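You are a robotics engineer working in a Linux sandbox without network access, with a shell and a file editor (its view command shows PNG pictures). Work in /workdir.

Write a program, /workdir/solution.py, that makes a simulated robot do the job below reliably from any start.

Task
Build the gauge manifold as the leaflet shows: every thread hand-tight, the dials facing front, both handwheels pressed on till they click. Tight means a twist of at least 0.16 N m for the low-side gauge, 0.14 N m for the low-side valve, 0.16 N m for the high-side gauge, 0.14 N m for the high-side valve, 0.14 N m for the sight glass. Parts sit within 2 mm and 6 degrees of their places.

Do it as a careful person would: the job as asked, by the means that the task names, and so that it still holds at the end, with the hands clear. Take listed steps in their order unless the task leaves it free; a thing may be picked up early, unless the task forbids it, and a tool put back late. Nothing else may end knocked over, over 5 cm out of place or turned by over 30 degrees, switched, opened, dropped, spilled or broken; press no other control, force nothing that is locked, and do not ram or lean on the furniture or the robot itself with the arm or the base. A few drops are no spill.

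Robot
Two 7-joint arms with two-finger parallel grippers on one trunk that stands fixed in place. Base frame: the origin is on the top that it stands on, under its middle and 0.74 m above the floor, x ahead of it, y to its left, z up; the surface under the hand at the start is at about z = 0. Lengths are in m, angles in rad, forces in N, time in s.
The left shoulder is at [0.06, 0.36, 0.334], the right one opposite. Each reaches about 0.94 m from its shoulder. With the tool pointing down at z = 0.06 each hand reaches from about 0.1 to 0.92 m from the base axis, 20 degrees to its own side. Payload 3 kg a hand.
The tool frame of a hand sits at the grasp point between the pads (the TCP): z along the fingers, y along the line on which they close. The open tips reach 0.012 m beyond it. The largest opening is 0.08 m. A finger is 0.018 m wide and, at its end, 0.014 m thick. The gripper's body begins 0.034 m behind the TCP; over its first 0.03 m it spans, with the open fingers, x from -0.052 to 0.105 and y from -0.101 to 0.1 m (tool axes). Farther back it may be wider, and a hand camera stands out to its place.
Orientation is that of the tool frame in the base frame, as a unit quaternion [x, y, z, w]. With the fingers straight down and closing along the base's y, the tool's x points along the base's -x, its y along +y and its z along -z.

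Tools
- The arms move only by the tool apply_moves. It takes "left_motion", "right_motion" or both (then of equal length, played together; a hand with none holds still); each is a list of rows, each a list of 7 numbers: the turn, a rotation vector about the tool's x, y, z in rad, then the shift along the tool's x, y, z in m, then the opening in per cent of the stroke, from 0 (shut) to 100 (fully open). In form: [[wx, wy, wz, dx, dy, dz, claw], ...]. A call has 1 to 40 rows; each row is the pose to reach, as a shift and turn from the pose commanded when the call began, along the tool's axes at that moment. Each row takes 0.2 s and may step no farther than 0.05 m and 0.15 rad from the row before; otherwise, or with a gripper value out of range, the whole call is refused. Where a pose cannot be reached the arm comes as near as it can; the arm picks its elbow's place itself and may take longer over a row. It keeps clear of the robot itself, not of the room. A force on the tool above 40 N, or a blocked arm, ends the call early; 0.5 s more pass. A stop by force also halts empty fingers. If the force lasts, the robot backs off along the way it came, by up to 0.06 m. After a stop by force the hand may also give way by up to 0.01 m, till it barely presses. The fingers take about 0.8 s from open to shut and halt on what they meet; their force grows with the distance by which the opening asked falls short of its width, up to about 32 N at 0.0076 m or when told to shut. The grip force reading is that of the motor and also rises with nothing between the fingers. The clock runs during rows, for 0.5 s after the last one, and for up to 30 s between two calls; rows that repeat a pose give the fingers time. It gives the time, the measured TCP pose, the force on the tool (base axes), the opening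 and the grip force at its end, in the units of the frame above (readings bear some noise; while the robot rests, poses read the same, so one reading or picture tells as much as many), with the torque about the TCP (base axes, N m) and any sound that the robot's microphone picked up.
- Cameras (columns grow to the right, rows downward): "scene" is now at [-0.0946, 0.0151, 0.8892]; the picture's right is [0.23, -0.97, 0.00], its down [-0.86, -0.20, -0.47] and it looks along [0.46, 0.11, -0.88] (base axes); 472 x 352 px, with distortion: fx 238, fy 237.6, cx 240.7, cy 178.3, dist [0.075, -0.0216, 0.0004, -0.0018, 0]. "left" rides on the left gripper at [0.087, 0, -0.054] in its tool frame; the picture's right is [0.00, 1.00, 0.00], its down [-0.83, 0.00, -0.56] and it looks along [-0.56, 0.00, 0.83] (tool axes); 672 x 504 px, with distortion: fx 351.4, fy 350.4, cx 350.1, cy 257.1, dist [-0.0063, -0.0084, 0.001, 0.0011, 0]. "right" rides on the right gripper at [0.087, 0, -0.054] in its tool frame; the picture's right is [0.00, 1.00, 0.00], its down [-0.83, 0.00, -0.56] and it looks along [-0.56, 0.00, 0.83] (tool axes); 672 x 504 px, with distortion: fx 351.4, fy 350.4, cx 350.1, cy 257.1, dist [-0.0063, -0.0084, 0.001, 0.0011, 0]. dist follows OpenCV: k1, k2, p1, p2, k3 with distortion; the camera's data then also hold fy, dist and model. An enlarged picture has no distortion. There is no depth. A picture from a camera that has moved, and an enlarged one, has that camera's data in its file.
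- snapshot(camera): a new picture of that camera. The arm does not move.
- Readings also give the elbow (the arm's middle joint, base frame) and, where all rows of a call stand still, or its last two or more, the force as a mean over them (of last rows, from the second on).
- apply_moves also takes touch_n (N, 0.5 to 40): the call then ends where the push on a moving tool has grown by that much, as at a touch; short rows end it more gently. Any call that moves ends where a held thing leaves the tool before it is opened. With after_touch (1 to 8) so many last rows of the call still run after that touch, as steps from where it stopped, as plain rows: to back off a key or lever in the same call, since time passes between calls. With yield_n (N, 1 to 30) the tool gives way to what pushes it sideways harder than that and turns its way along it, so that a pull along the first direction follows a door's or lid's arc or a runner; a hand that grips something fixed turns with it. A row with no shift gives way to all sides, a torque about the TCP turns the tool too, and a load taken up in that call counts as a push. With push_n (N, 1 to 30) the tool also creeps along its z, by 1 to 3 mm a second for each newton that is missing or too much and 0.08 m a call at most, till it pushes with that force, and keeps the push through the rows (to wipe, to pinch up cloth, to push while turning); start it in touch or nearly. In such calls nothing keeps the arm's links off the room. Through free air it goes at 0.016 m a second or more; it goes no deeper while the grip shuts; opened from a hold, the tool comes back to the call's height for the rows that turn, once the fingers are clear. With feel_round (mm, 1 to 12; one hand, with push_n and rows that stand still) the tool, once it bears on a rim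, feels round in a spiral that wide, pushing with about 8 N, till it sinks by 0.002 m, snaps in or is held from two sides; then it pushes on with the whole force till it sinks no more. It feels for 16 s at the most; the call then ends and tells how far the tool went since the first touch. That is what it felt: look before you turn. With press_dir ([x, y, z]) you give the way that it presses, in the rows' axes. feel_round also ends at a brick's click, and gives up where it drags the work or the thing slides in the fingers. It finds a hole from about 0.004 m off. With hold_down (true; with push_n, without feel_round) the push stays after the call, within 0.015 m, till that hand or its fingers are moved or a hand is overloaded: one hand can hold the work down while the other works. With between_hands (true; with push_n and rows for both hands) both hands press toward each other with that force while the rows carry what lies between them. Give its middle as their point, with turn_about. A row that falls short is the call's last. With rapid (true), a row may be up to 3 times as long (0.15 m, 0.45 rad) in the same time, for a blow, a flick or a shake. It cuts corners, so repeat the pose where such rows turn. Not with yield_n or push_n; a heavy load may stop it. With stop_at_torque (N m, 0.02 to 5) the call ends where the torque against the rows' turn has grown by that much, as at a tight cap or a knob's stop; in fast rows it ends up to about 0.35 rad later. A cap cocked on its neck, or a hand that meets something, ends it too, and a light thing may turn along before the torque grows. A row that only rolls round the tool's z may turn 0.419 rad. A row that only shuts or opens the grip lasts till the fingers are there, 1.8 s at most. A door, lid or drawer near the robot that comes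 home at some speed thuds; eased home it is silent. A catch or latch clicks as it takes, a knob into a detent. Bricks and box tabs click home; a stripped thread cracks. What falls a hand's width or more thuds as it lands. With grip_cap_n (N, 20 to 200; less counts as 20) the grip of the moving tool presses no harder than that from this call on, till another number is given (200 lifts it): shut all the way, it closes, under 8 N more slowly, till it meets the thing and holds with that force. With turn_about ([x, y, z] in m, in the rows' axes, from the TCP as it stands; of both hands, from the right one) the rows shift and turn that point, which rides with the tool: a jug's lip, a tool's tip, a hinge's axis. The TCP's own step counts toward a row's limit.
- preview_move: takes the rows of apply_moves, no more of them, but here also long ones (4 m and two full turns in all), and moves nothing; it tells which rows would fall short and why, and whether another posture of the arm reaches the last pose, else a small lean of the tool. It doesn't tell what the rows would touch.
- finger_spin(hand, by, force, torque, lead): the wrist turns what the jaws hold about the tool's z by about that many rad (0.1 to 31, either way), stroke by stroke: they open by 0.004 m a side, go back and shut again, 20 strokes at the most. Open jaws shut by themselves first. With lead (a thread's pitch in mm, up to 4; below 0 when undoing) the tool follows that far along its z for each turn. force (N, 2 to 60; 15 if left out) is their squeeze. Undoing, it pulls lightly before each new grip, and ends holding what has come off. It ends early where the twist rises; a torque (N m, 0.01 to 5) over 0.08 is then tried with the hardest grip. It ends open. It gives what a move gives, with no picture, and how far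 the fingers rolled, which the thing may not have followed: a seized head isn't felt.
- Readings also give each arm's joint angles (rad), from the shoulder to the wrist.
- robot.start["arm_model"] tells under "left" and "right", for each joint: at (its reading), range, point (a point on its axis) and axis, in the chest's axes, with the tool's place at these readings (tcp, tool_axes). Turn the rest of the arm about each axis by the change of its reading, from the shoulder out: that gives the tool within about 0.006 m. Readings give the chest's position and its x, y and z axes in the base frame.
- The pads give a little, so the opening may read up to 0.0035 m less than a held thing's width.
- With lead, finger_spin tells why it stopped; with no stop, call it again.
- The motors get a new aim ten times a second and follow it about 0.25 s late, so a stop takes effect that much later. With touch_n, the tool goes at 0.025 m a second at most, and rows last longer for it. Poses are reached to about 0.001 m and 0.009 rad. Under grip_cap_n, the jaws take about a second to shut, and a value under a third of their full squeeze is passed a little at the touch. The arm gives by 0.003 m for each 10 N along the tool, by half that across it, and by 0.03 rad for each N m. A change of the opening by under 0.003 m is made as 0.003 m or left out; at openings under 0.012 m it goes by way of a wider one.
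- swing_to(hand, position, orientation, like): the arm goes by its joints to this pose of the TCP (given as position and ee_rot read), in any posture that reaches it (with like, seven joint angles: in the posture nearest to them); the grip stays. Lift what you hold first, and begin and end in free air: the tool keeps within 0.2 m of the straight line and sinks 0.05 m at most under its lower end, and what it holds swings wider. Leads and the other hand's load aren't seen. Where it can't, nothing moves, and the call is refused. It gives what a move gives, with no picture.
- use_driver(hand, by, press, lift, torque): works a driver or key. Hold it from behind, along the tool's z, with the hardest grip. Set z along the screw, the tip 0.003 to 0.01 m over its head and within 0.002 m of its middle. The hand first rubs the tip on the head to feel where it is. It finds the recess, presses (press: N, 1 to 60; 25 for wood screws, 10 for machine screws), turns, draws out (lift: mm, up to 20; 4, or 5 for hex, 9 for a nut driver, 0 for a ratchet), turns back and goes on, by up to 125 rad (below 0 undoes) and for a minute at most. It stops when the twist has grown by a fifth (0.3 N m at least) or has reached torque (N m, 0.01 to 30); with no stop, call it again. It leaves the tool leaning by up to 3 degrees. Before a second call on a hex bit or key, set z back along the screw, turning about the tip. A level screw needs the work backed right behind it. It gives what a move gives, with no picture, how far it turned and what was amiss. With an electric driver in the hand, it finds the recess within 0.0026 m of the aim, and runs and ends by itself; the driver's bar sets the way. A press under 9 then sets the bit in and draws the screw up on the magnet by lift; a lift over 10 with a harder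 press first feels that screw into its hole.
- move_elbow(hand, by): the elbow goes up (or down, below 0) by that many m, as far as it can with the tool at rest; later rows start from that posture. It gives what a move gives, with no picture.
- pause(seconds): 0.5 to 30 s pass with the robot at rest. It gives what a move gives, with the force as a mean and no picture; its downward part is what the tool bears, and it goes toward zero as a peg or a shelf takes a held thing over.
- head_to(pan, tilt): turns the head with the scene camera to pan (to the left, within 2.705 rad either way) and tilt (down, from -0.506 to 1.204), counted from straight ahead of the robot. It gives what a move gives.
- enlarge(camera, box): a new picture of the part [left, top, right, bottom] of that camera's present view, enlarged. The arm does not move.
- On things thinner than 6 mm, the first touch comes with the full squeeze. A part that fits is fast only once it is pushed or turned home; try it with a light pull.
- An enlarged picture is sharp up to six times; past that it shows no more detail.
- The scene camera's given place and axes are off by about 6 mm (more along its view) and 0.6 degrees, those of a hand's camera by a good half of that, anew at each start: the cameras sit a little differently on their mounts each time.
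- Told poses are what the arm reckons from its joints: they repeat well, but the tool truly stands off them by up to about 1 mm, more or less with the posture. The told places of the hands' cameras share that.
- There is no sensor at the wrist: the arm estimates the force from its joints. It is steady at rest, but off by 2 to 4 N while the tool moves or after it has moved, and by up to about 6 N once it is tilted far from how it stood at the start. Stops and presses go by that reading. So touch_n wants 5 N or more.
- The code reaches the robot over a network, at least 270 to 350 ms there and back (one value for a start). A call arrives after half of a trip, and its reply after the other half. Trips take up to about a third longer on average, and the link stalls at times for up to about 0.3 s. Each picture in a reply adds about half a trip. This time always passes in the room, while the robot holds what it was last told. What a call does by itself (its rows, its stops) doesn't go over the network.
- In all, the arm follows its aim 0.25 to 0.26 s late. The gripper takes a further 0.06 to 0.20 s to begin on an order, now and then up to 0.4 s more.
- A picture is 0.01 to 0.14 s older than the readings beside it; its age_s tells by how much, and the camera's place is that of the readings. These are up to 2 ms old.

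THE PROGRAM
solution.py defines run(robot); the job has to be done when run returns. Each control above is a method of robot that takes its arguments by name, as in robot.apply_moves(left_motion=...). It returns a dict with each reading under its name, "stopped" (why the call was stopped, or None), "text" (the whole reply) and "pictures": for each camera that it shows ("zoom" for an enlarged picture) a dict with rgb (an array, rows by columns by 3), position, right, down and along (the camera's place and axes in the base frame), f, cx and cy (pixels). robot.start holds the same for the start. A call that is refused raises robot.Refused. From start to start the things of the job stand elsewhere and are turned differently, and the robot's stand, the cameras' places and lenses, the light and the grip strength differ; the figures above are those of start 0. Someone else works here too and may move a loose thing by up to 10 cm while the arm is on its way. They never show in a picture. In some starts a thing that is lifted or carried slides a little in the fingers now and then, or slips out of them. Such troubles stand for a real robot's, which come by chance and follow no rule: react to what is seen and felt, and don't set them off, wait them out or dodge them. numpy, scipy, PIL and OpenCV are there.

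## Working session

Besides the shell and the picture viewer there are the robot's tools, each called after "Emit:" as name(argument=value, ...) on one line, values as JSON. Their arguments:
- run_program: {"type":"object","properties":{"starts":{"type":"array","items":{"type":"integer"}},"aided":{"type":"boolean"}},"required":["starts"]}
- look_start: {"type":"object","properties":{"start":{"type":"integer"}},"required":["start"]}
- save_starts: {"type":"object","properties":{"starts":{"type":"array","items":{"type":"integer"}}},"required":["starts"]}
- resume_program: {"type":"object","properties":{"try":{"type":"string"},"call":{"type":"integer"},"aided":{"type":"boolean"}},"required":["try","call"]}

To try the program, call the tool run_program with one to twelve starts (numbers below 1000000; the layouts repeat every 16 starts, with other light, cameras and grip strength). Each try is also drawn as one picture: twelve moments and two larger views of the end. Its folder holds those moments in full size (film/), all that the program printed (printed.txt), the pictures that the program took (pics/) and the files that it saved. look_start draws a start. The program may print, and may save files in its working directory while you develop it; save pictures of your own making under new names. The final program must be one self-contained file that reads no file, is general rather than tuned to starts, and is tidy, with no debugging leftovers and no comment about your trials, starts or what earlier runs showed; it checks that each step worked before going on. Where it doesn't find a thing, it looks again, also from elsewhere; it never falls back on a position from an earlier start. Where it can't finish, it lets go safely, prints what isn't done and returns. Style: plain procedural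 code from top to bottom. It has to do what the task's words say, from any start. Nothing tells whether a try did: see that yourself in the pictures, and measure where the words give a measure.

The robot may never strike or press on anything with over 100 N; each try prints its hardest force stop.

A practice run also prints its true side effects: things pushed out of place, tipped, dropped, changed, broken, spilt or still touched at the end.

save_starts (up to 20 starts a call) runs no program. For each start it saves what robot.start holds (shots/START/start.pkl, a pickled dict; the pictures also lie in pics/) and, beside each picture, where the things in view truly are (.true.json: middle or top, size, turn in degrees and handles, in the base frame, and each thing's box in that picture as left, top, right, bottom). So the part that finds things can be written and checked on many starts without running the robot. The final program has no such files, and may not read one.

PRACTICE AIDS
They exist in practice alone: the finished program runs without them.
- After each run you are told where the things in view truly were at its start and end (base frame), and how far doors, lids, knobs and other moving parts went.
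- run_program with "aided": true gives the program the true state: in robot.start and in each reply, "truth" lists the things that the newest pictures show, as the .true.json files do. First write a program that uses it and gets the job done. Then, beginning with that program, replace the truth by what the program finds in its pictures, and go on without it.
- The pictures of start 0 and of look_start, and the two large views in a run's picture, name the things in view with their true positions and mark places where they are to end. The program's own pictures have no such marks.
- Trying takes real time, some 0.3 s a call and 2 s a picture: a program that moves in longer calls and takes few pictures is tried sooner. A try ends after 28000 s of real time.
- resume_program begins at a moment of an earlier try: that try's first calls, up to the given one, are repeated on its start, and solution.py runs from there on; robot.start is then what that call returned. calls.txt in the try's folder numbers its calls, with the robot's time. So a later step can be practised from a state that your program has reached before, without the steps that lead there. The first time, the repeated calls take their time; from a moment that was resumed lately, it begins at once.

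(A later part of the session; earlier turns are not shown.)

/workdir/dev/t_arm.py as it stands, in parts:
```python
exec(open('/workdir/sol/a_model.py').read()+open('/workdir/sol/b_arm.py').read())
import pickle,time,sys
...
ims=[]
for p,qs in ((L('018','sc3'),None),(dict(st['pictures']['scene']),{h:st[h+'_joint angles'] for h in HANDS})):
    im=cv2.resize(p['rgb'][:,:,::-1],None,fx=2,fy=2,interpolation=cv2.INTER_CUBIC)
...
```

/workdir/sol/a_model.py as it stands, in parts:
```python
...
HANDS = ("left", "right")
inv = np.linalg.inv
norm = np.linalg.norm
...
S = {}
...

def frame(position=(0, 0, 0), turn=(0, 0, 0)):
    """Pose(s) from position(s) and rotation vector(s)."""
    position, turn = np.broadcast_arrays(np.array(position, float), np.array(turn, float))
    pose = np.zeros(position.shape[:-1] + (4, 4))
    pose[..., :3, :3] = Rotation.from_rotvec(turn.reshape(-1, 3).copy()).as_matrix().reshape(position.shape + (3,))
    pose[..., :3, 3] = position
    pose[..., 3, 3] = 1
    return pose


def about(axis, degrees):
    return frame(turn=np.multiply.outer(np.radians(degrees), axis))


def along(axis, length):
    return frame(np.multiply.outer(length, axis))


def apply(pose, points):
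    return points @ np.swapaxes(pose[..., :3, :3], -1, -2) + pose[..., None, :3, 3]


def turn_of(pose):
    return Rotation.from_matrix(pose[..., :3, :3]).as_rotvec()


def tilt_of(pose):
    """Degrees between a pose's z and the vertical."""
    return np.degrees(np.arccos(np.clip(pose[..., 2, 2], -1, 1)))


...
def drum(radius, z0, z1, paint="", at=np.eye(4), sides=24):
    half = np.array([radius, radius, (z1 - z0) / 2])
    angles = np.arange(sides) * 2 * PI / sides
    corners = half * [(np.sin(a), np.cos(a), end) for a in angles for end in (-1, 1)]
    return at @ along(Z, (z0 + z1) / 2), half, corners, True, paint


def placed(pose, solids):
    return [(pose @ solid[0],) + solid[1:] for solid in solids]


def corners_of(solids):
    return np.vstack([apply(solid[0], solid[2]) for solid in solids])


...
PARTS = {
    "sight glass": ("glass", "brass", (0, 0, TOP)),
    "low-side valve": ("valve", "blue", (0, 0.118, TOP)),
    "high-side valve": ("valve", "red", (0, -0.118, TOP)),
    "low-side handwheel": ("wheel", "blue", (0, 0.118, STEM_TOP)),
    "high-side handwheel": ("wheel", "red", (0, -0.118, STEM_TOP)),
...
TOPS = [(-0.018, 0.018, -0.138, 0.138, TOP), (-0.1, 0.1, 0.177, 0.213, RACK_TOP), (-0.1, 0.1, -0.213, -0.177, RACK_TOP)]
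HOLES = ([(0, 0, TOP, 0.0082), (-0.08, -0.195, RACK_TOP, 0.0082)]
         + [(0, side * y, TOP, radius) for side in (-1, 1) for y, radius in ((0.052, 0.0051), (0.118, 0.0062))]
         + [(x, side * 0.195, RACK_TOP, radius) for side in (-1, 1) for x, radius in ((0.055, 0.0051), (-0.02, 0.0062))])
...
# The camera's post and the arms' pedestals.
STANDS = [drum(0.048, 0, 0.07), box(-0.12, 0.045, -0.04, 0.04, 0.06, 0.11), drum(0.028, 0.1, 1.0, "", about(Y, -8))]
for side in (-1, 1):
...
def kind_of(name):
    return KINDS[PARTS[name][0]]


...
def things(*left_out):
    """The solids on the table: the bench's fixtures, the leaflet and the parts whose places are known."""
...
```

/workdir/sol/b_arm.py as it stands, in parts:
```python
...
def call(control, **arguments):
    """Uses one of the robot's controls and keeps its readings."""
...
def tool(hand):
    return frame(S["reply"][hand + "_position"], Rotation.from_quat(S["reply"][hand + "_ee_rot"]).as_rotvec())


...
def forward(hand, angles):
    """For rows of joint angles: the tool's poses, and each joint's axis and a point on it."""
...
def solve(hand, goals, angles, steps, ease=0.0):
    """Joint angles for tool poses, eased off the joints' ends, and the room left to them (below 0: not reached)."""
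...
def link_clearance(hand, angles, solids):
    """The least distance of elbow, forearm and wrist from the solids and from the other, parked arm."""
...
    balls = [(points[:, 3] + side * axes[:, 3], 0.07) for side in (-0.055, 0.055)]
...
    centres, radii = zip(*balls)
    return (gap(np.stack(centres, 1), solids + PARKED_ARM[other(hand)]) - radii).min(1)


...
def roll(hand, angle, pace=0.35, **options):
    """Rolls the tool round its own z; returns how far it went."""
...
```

View /workdir/tmp/a.png

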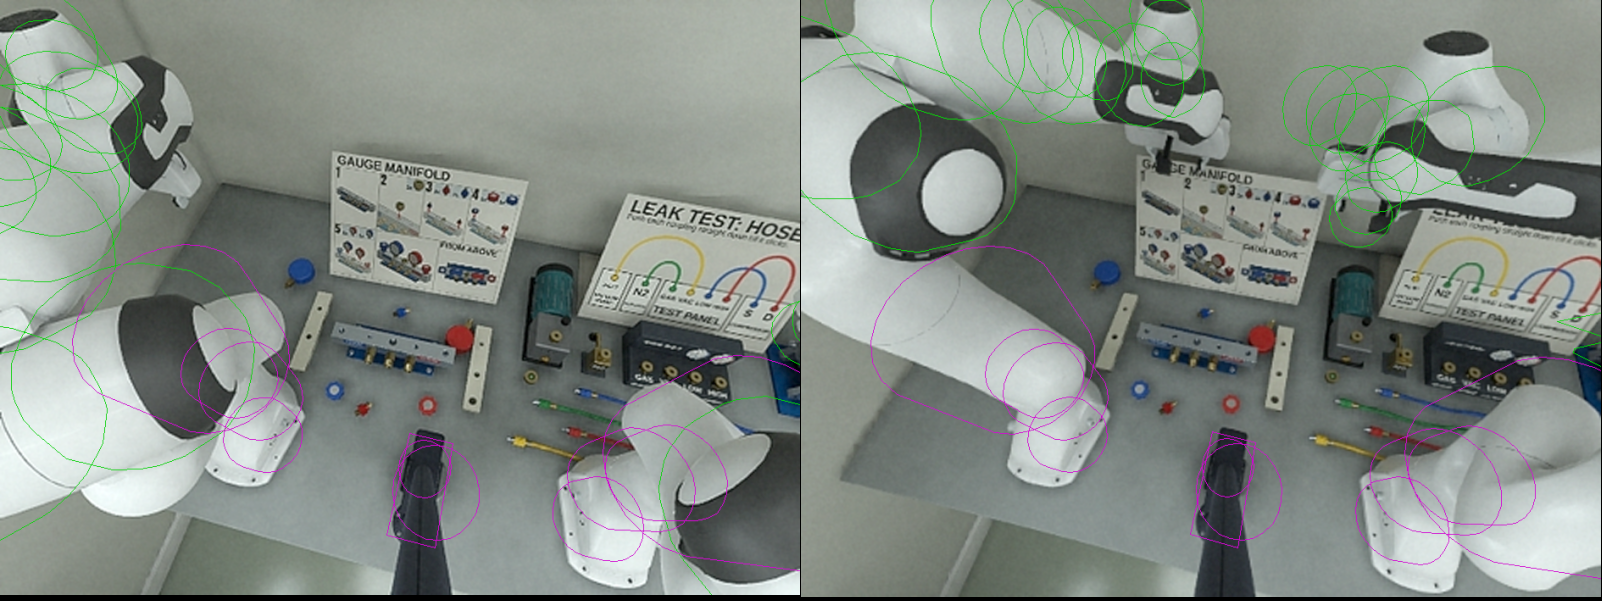

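```bash
cd /workdir/sol; python - <<'E'
s=open('b_arm.py').read()
s=s.replace('''    _, axes, points = forward(hand, angles)
    balls = [(points[:, 3] + side * axes[:, 3], 0.07) for side in (-0.055, 0.055)]
    balls += [(points[:, 4] + back * axes[:, 4], 0.066) for back in (0, 0.16, 0.24, 0.32)]
    balls += [(points[:, 4] + back * axes[:, 4] + 0.075 * axes[:, 5], 0.052) for back in (0, 0.07, 0.14)]
    balls += [(points[:, 6] + up * axes[:, 6], 0.055) for up in (0.05, 0.11, 0.15)]
''','''    poses, axes, points = forward(hand, angles)
    forearm = axes[:, 4] * np.sign((axes[:, 4] * (points[:, 3] - points[:, 4])).sum(1))[:, None]
    balls = [(points[:, 3] + side * axes[:, 3], 0.07) for side in (-0.055, 0.055)]
    balls += [(points[:, 4] + back * forearm, 0.066) for back in (0, 0.16, 0.24, 0.32)]
    balls += [(points[:, 4] + back * forearm + 0.075 * axes[:, 5], 0.052) for back in (0, 0.07, 0.14)]
    balls += [(points[:, 6] - back * poses[:, :3, 2], 0.055) for back in (0.05, 0.11, 0.15)]
''')
open('b_arm.py','w').write(s)
s=open('a_model.py').read()
s=s.replace('drum(0.028, 0.1, 1.0, "", about(Y, -7))','drum(0.028, 0.1, 1.0, "", about(Y, -8))')
open('a_model.py','w').write(s)
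E
cat > c_vision.py <<'E'
# ---------------------------------------------------------------- pictures

def camera_in(picture):
    axes = np.transpose([picture["right"], picture["down"], picture["along"]])
    return frame(picture["position"], Rotation.from_matrix(axes).as_rotvec())


def photograph(camera, points=None, tiles=(1, 1)):
    """An enlarged picture that takes in the points (all of the view if none), joined from so many tiles."""
    lens = S["lens"][camera]
    limit = np.array(lens["rgb"].shape[1::-1])
    low, high = np.zeros(2), limit
    if points is not None:
        local = apply(inv(tool(camera) @ S["mount"][camera] if camera in HANDS else camera_in(lens)), points)
        flat = np.clip(local[:, :2] / np.maximum(local[:, 2:], 0.01), -1, 1)
        pixels = flat * (1 + lens["dist"][0] * (flat ** 2).sum(1, keepdims=True)) * lens["f"] + (lens["cx"], lens["cy"])
        low, high = np.clip(pixels.min(0), 0, limit), np.clip(pixels.max(0), 0, limit)
    size = limit * np.clip(((high - low) / tiles / limit).max() * (1.06 if max(tiles) > 1 else 1), 1 / 6, 1)
    shots = []
    for place in itertools.product(*map(range, tiles)):
        corner = np.clip(low + (high - low) * (np.array(place) + 0.5) / tiles - size / 2, 0, limit - size)
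        shots.append(call("enlarge", camera=camera, box=np.r_[corner, corner + size].astype(int))["pictures"]["zoom"])
    f = shots[0]["f"]
    centre = np.max([np.array([shot["cx"], shot["cy"]]) * f / shot["f"] for shot in shots], 0)
    shifts = [centre - np.array([shot["cx"], shot["cy"]]) * f / shot["f"] for shot in shots]
    rgb = np.zeros(np.r_[np.max(shifts, 0)[::-1] + shots[0]["rgb"].shape[:2], 3].astype(int), np.uint8)
    for shot, shift in zip(shots, shifts):
        cv2.warpAffine(np.ascontiguousarray(shot["rgb"]), np.c_[np.eye(2) * f / shot["f"], shift], rgb.shape[1::-1], rgb,
                       borderMode=cv2.BORDER_TRANSPARENT)
    return dict(camera=camera, told=camera_in(shots[0]), f=f, centre=centre, rgb=rgb, hues=hues_in(rgb))


def camera_of(picture):
    return picture["told"] @ S["fix"][picture["camera"]]


def project(camera, picture, points):
    local = (points - camera[:3, 3]) @ camera[:3, :3]
    return local[..., :2] / np.maximum(local[..., 2:], 0.01) * picture["f"] + picture["centre"]


def hues_in(rgb):
    """How surely each pixel is red, blue or brass, after the greys are made neutral."""
    image = cv2.GaussianBlur(rgb.astype(np.float32), (0, 0), 0.7)
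    few = image[::4, ::4].reshape(-1, 3)
    greys = few[(np.ptp(few, axis=1) < 0.3 * few.max(1)) & (few.max(1) > 40) & (few.max(1) < 240)]
    gain = np.median(greys.mean(1, keepdims=True) / greys, axis=0) if len(greys) else np.ones(3)
    r, g, b = np.moveaxis(image * np.float32(gain), 2, 0)
    red = np.clip(((r - np.maximum(g, b)) / (r + 12) - 0.25) / 0.16, 0, 1)
    blue = np.clip(((b - np.maximum(r, g)) / (b + 12) - 0.17) / 0.16, 0, 1)
    brass = np.clip(((np.minimum(r, g) - b) / (np.maximum(r, g) + 12) - 0.13) / 0.1, 0, 1)
    return dict(red=red, blue=blue, brass=brass * (1 - red))


def outline(camera, picture, solid):
    return cv2.convexHull(np.float32(project(camera, picture, apply(solid[0], solid[2]))))[:, 0]


# ---------------------------------------------------------------- finding the bench and the leaflet

def rims(tops, holes):
    """Points on the rims of rectangles and holes, each with the level direction that leads off the top."""
    points, outward = [], []
    for x0, x1, y0, y1, z in tops:
        corners = np.array([(x0, y0, z), (x1, y0, z), (x1, y1, z), (x0, y1, z), (x0, y0, z)])
        for a, b in zip(corners, corners[1:]):
            for share in np.linspace(0.15, 0.85, 12 if norm(b - a) > 0.1 else 4):
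                points.append(a + share * (b - a))
                outward.append(np.cross(b - a, Z) / norm(b - a))
    for x, y, z, radius in holes:
        for spoke in about(Z, np.arange(0, 360, 30))[:, :3, 0]:
            points.append((x, y, z) + radius * spoke)
            outward.append(-spoke)
    return np.array(points), np.array(outward)


def best_contrast(picture, poses, points, outward):
    """Of many poses, the one at which the picture is most surely brighter inside the given rim than outside."""
    light = cv2.GaussianBlur(np.log(picture["rgb"][..., :2].mean(2, dtype=np.float32) + 10), (0, 0), 1)
    scores = []
    for some in np.array_split(poses, len(poses) // 4000 + 1):
        inner, outer = (cv2.remap(light, np.float32(project(camera_of(picture), picture, apply(some, points + offset * outward))),
                                  None, cv2.INTER_LINEAR, borderMode=cv2.BORDER_REPLICATE) for offset in (-0.0035, 0.0035))
        scores.append(np.clip(inner - outer, -0.25, 0.25).mean(1) / 0.25)
    scores = np.concatenate(scores)
    return poses[scores.argmax()], scores.max()


def grid(xs, ys, yaws=(0,)):
    x, y, yaw = np.reshape(np.meshgrid(xs, ys, yaws), (3, -1))
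    return frame(np.c_[x, y, 0 * x], np.outer(np.radians(yaw), Z))


def find_bench(picture, poses):
    pose, score = best_contrast(picture, poses, *rims(TOPS[1:], HOLES))
    return pose if score > 0.3 else None


def find_leaflet(picture):
    up = about(Y, 29)[:3, 2]
    points = [Y * y for y in np.linspace(-0.2, 0.2, 20)] + [Y * side * 0.21 + up * z for side in (-1, 1) for z in np.linspace(0.01, 0.1, 8)]
    poses = S["bench"] @ grid(np.arange(0.08, 0.24, 0.003), np.arange(-0.15, 0.15, 0.004), np.arange(-12, 12.1, 1))
    pose, score = best_contrast(picture, poses, np.array(points), np.array([-up] * 20 + [-Y] * 8 + [Y] * 8))
    return pose if score > 0.5 else None


def edges_near(picture, bench, reach):
    """Where the picture shows the bench's rims, sought so many pixels across each: pixels, normals, which were found."""
    if "smooth" not in picture:
        picture["smooth"] = np.sqrt(gaussian_filter(picture["rgb"].astype(float), (0.7, 0.7, 0)) + 5)
    points, outward = rims(TOPS, HOLES)
    pixels = project(camera_of(picture), picture, apply(bench, points))
    ahead = project(camera_of(picture), picture, apply(bench, points + 1e-4 * np.cross(Z, outward))) - pixels
    normals = ahead[:, ::-1] * (1, -1) / norm(ahead, axis=1)[:, None]
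    steps = np.arange(-reach - 0.5, reach + 0.51, 0.25)
    line = pixels[:, None] + steps[:, None] * normals[:, None]
    values = np.stack([map_coordinates(picture["smooth"][..., c], line.T[::-1], order=1, mode="nearest").T for c in range(3)], 2)
    slope, steps = norm(values[:, 4:] - values[:, :-4], axis=2), steps[2:-2]
    peak = (slope * np.exp(-(steps / reach) ** 2 / 2)).argmax(1)
    height = slope[np.arange(len(slope)), peak]
    weight = np.maximum(slope - 0.7 * height[:, None], 0) * (np.abs(steps - steps[peak, None]) < 1.6)
    offset = (weight * steps).sum(1) / (weight.sum(1) + 1e-9)
    inside = (pixels > 5).all(1) & (pixels < np.array(picture["rgb"].shape[1::-1]) - 5).all(1)
    return pixels + offset[:, None] * normals, normals, inside & (height > 0.3)


def align_cameras(pictures):
    """Fits the bench's pose and each camera's seat on its mount to the rims in the pictures; returns the misfit in pixels."""
    cameras = sorted({picture["camera"] for picture in pictures})
    spread = np.r_[0.05, 0.05, 0.001, 0.05, np.concatenate([np.repeat([0.004, 0.007], 3) * (1 if c in HANDS else 2) for c in cameras])]
    points, rough, values = rims(TOPS, HOLES)[0], S["bench"], np.zeros(len(spread))
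    nearby = np.arange(-0.03, 0.0301, 0.0015)
    guesses = [best_contrast(picture, rough @ grid(nearby, nearby), *rims(TOPS[1:], HOLES))[0] for picture in pictures]

    def misfit(values, edges):
        S["bench"] = rough @ frame(values[:3], Z * values[3])
        S["fix"].update({camera: frame(*values[4 + 6 * i:10 + 6 * i].reshape(2, 3)) for i, camera in enumerate(cameras)})
        seen = apply(S["bench"], points)
        return np.concatenate([((project(camera_of(picture), picture, seen) - pixels) * normals).sum(1)[found]
                               for picture, (pixels, normals, found) in zip(pictures, edges)] + [values / spread])

    for reach in (4, 4, 3, 2, 2, 2):
        edges = [edges_near(picture, guess, reach) for picture, guess in zip(pictures, guesses)]
        if guesses[0] is not guesses[-1]:
            values = least_squares(misfit, values, args=(edges,), x_scale=1e-3).x
        values = least_squares(misfit, values, args=(edges,), x_scale=1e-3, loss="cauchy", f_scale=reach / 4).x
        left_over = misfit(values, edges)
        guesses = [S["bench"]] * len(pictures)
    return np.median(np.abs(left_over))


# ---------------------------------------------------------------- fitting a part's shape to pictures

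def trusted(camera, picture, shape, name, points):
    """For a part's colour and for brass: the pixels that no other thing hides or shares that colour in."""
    trust = np.ones((2,) + shape, np.uint8)
    channels = {PARTS[name][1]: [0], "brass": [1], "mirror": [0, 1], "any": [0, 1]}
    masks = []
    for solid in things(name):
        pose, half, corners, is_round, paint = solid
        local = apply(inv(pose), points)
        touch = np.clip(local, -half, half)
        if is_round:
            touch[:, :2] = local[:, :2] * np.minimum(1, half[0] / (norm(local[:, :2], axis=1)[:, None] + 1e-9))
        hides = (((apply(inv(pose), camera[None, :3, 3]) - touch) * (local - touch)).sum(1) < 0).any()
        if ((apply(pose, corners) - camera[:3, 3]) @ camera[:3, 2]).max() > 0.02:
            masks.append((solid, [0, 1] if hides else channels.get(paint, []), hides))
    for solid, chosen, hides in masks:
        polygon = np.int32(np.round(np.clip(outline(camera, picture, solid), -9999, 9999)))
        for channel in chosen:
            cv2.fillConvexPoly(trust[channel], polygon, 0)
            cv2.polylines(trust[channel], [polygon], True, 0, 3)
        if solid[4] == "mirror" and not hides:
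            top = project(camera, picture, apply(solid[0], solid[2][1::2]))
            for channel in chosen:
                cv2.fillConvexPoly(trust[channel], cv2.convexHull(np.int32(np.round(np.clip(top, -9999, 9999)))), 1)
    return np.float32(trust)


def cut_out(picture, name, pose, span, pixels):
    """A square piece of a picture, span metres wide, as a camera aimed at the part would see it."""
    camera, points = camera_of(picture), visible_middles(name, pose)
    ray = heart_of(name, pose) - camera[:3, 3]
    side = np.cross(camera[:3, 1], ray)
    aimed = camera.copy()
    aimed[:3, :3] = np.transpose([v / norm(v) for v in (side, np.cross(ray, side), ray)])
    piece = dict(camera=aimed, f=pixels * norm(ray) / span, centre=np.full(2, (pixels - 1) / 2))
    fine = (np.arange(3 * pixels) - (3 * pixels - 1) / 2) / 3 / piece["f"]
    source = np.float32(project(camera, picture, apply(aimed, np.dstack(np.meshgrid(fine, fine, 1)))))
    colour, brass, inside = (cv2.resize(cv2.remap(layer, source, None, cv2.INTER_LINEAR), (pixels, pixels), interpolation=cv2.INTER_AREA)
                             for layer in (picture["hues"][PARTS[name][1]], picture["hues"]["brass"], np.float32(picture["rgb"].any(2))))
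    piece["seen"] = np.stack([colour * (PARTS[name][1] != "brass"), brass])
    piece["trust"] = trusted(aimed, piece, (pixels, pixels), name, points) * (inside > 0.99)
    piece["grid"] = np.float32(np.vstack([np.indices((pixels, pixels))[::-1].reshape(2, -1), np.ones(pixels ** 2)]))
    return piece


def heart_of(name, pose):
    """The middle of the part's length."""
    return pose[:3, 3] + pose[:3, 2] * corners_of(kind_of(name)["shape"])[:, 2].max() / 2


def floor_under(name, pose):
    """The height below which a part that stands in a hole is hidden."""
    for x, y, z, _ in HOLES:
        foot = (inv(S["bench"]) @ pose)[:3, 3] - (x, y, z)
        if tilt_of(pose) < 15 and norm(foot[:2]) < 0.006 and -0.014 < foot[2] < 0:
            return z + S["bench"][2, 3]
    return -1


def visible_middles(name, pose):
    middles = apply(pose, np.array([solid[0][:3, 3] for solid in kind_of(name)["shape"]]))
    middles[:, 2] = np.maximum(middles[:, 2], floor_under(name, pose) + 0.004)
    return middles


def draw(piece, name, pose, floor=-1):
    """The part's colour and brass as the piece would show them."""
    camera, image = piece["camera"], np.zeros((2, piece["grid"].shape[1]), np.float32)
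    for place, _, corners, _, paint in sorted(placed(pose, kind_of(name)["shape"]), key=lambda s: -norm(s[0][:3, 3] - camera[:3, 3])):
        points = apply(place, corners)
        points[:, 2] = np.maximum(points[:, 2], floor)
        hull = cv2.convexHull(np.float32(project(camera, piece, points)))[:, 0]
        normals = (np.roll(hull, -1, 0) - hull)[:, ::-1] * np.float32([1, -1])
        normals /= norm(normals, axis=1)[:, None] + 1e-9
        cover = np.clip(0.5 - (np.c_[normals, -(normals * hull).sum(1)] @ piece["grid"]).max(0), 0, 1)
        image += cover * (np.float32([[paint == "colour"], [paint == "brass"]]) - image)
    return image.reshape(piece["seen"].shape)


def likeness(piece, name, pose):
    """From 0 to 1: how well the piece agrees with the part in that pose, in and just round its outline."""
    model = draw(piece, name, pose, floor_under(name, pose))
    near = cv2.dilate(model.max(0), np.ones((9, 9))) * piece["trust"]
    hidden = max(0.3 * model.sum() - (model * near).sum(), 0)
    return 1 - ((near * np.abs(model - piece["seen"])).sum() + hidden) / ((near * (model + piece["seen"])).sum() + hidden + 1e-6)


def refine(name, pose, pictures, spread, axes=np.eye(3)):
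    """Shifts and turns a pose till the part fits the pictures; returns it and its likeness in each picture.

    The spread tells how far it is expected to be off: along the axes in metres, then round them in radians.
    """
    size, heart, floor = kind_of(name)["size"], heart_of(name, pose), floor_under(name, pose)
    pieces = [cut_out(picture, name, pose, 1.15 * size, 80) for picture in pictures]
    units = np.r_[np.full(3, size / 150), np.full(3, 0.02)]

    def posed(values):
        return frame(heart + axes @ values[:3], axes @ values[3:]) @ frame(-heart) @ pose

    def misfit(values, blur):
        layers = [layer for piece in pieces for layer in piece["trust"] * (draw(piece, name, posed(values), floor) - piece["seen"])]
        return np.concatenate([np.sqrt(blur) * cv2.GaussianBlur(layer, (0, 0), blur)[::2, ::2].ravel() for layer in layers] + [values / spread])

    values = np.zeros(6)
    for blur in (5, 2.5, 1.2):
        now = misfit(values, blur)
        for _ in range(6):
            slopes = np.transpose([misfit(values + unit, blur) - now for unit in np.diag(units)])
            step = -np.linalg.solve(slopes.T @ slopes + 1e-3 * np.eye(6), slopes.T @ now)
            trials = [(values + share * step * units, misfit(values + share * step * units, blur)) for share in (0.5, 1, 2)]
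            best, then = min(trials, key=lambda trial: trial[1] @ trial[1])
            gained = 1 - (then @ then) / (now @ now + 1e-9)
            if gained > 0:
                values, now = best, then
            if gained < 0.01:
                break
    return posed(values), [likeness(piece, name, posed(values)) for piece in pieces]


def lying(name, pose):
    """The pose raised or lowered till the part touches the table."""
    return along(Z, S["bench"][2, 3] - apply(pose, corners_of(kind_of(name)["shape"]))[:, 2].min()) @ pose


def guess_poses(name, near, pictures, slack):
    """The likeliest ways in which the part may rest within slack of a pose, going by the pictures."""
    kind, heart = kind_of(name), heart_of(name, near)
    pieces = [cut_out(picture, name, near, kind["size"] + 2 * slack, 64) for picture in pictures]
    shift = int(64 * slack / (kind["size"] + 2 * slack))
    gains = [np.pad(np.dstack(piece["trust"] * (2 * piece["seen"] - 1)), ((shift, shift), (shift, shift), (0, 0))) for piece in pieces]
    guesses = []
    for rest in kind["rests"]:
        upright = abs(rest[2, 2]) > 0.99 and PARTS[name][0] != "gauge"
        for yaw in (0, 30) if upright else range(0, 360, 15):
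            pose = about(Z, yaw) @ rest
            pose = frame(heart - heart_of(name, pose)) @ pose
            weight = np.outer(Z, Z) * 0.02
            pull, score = weight @ heart_of(name, lying(name, pose)), 0
            for piece, gain in zip(pieces, gains):
                match = cv2.matchTemplate(gain, np.dstack(draw(piece, name, pose)), cv2.TM_CCORR)
                _, peak, _, place = cv2.minMaxLoc(match)
                ray = piece["camera"][:3, :3] @ np.r_[np.array(place) - shift, piece["f"]]
                across = np.eye(3) - np.outer(ray, ray) / (ray @ ray)
                weight, pull, score = weight + across, pull + across @ piece["camera"][:3, 3], score + peak
            guesses.append((score, frame(np.linalg.solve(weight, pull) - heart) @ pose))
    chosen = []
    for _, pose in sorted(guesses, key=lambda guess: -guess[0]):
        if len(chosen) < 4 and all(norm(turn_of(inv(pose) @ taken)) > 0.5 for taken in chosen):
            chosen.append(pose)
    return chosen


def recognise(name, near, pictures, slack):
    """The pose near the given one in which the part fits the pictures best, and its likeness."""
    spread = [0.01] * 3 + [0.3] * 3 if len(pictures) > 1 else [0.01, 0.01, 0.001, 0.04, 0.04, 0.3]
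    fits = [refine(name, pose, pictures, spread) for pose in guess_poses(name, near, pictures, slack)]
    pose, scores = max(fits, key=lambda fit: np.mean(fit[1]))
    return pose, np.mean(scores)


def spot(name, picture):
    """Seeks a part anywhere on the table in one picture; returns (likeness, pose) of the candidates, the best first."""
    camera, kind = camera_of(picture), kind_of(name)
    trust = trusted(camera, picture, picture["rgb"].shape[:2], name, camera[None, :3, 3])
    colour = picture["hues"][PARTS[name][1]] * trust[0] * (PARTS[name][1] != "brass")
    marked = np.uint8((colour > 0.5) | (picture["hues"]["brass"] * trust[1] > 0.5))
    count, labels, stats, centres = cv2.connectedComponentsWithStats(cv2.morphologyEx(marked, cv2.MORPH_CLOSE, np.ones((5, 5))))
    found = []
    for blob in range(1, count):
        ray = camera[:3, :3] @ np.r_[(centres[blob] - picture["centre"]) / picture["f"], 1]
        depth = (0.015 - camera[2, 3]) / min(ray[2], -0.01)
        point = camera[:3, 3] + depth * ray
        x, y, _ = apply(inv(S["bench"]), point[None])[0]
        area = (depth / picture["f"]) ** 2 * (stats[blob, 4] if PARTS[name][1] == "brass" else colour[labels == blob].sum())
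        if area > 0.03 * kind["size"] ** 2 and -0.42 < x < 0.38 and abs(y) < 0.62:
            near = frame(point - heart_of(name, np.eye(4)))
            pose, score = recognise(name, near, [picture], max(0.012, 0.5 * np.sqrt(area)))
            found.append((score, pose))
    return sorted(found, key=lambda candidate: -candidate[0])


E
```

```text
(no output)
```

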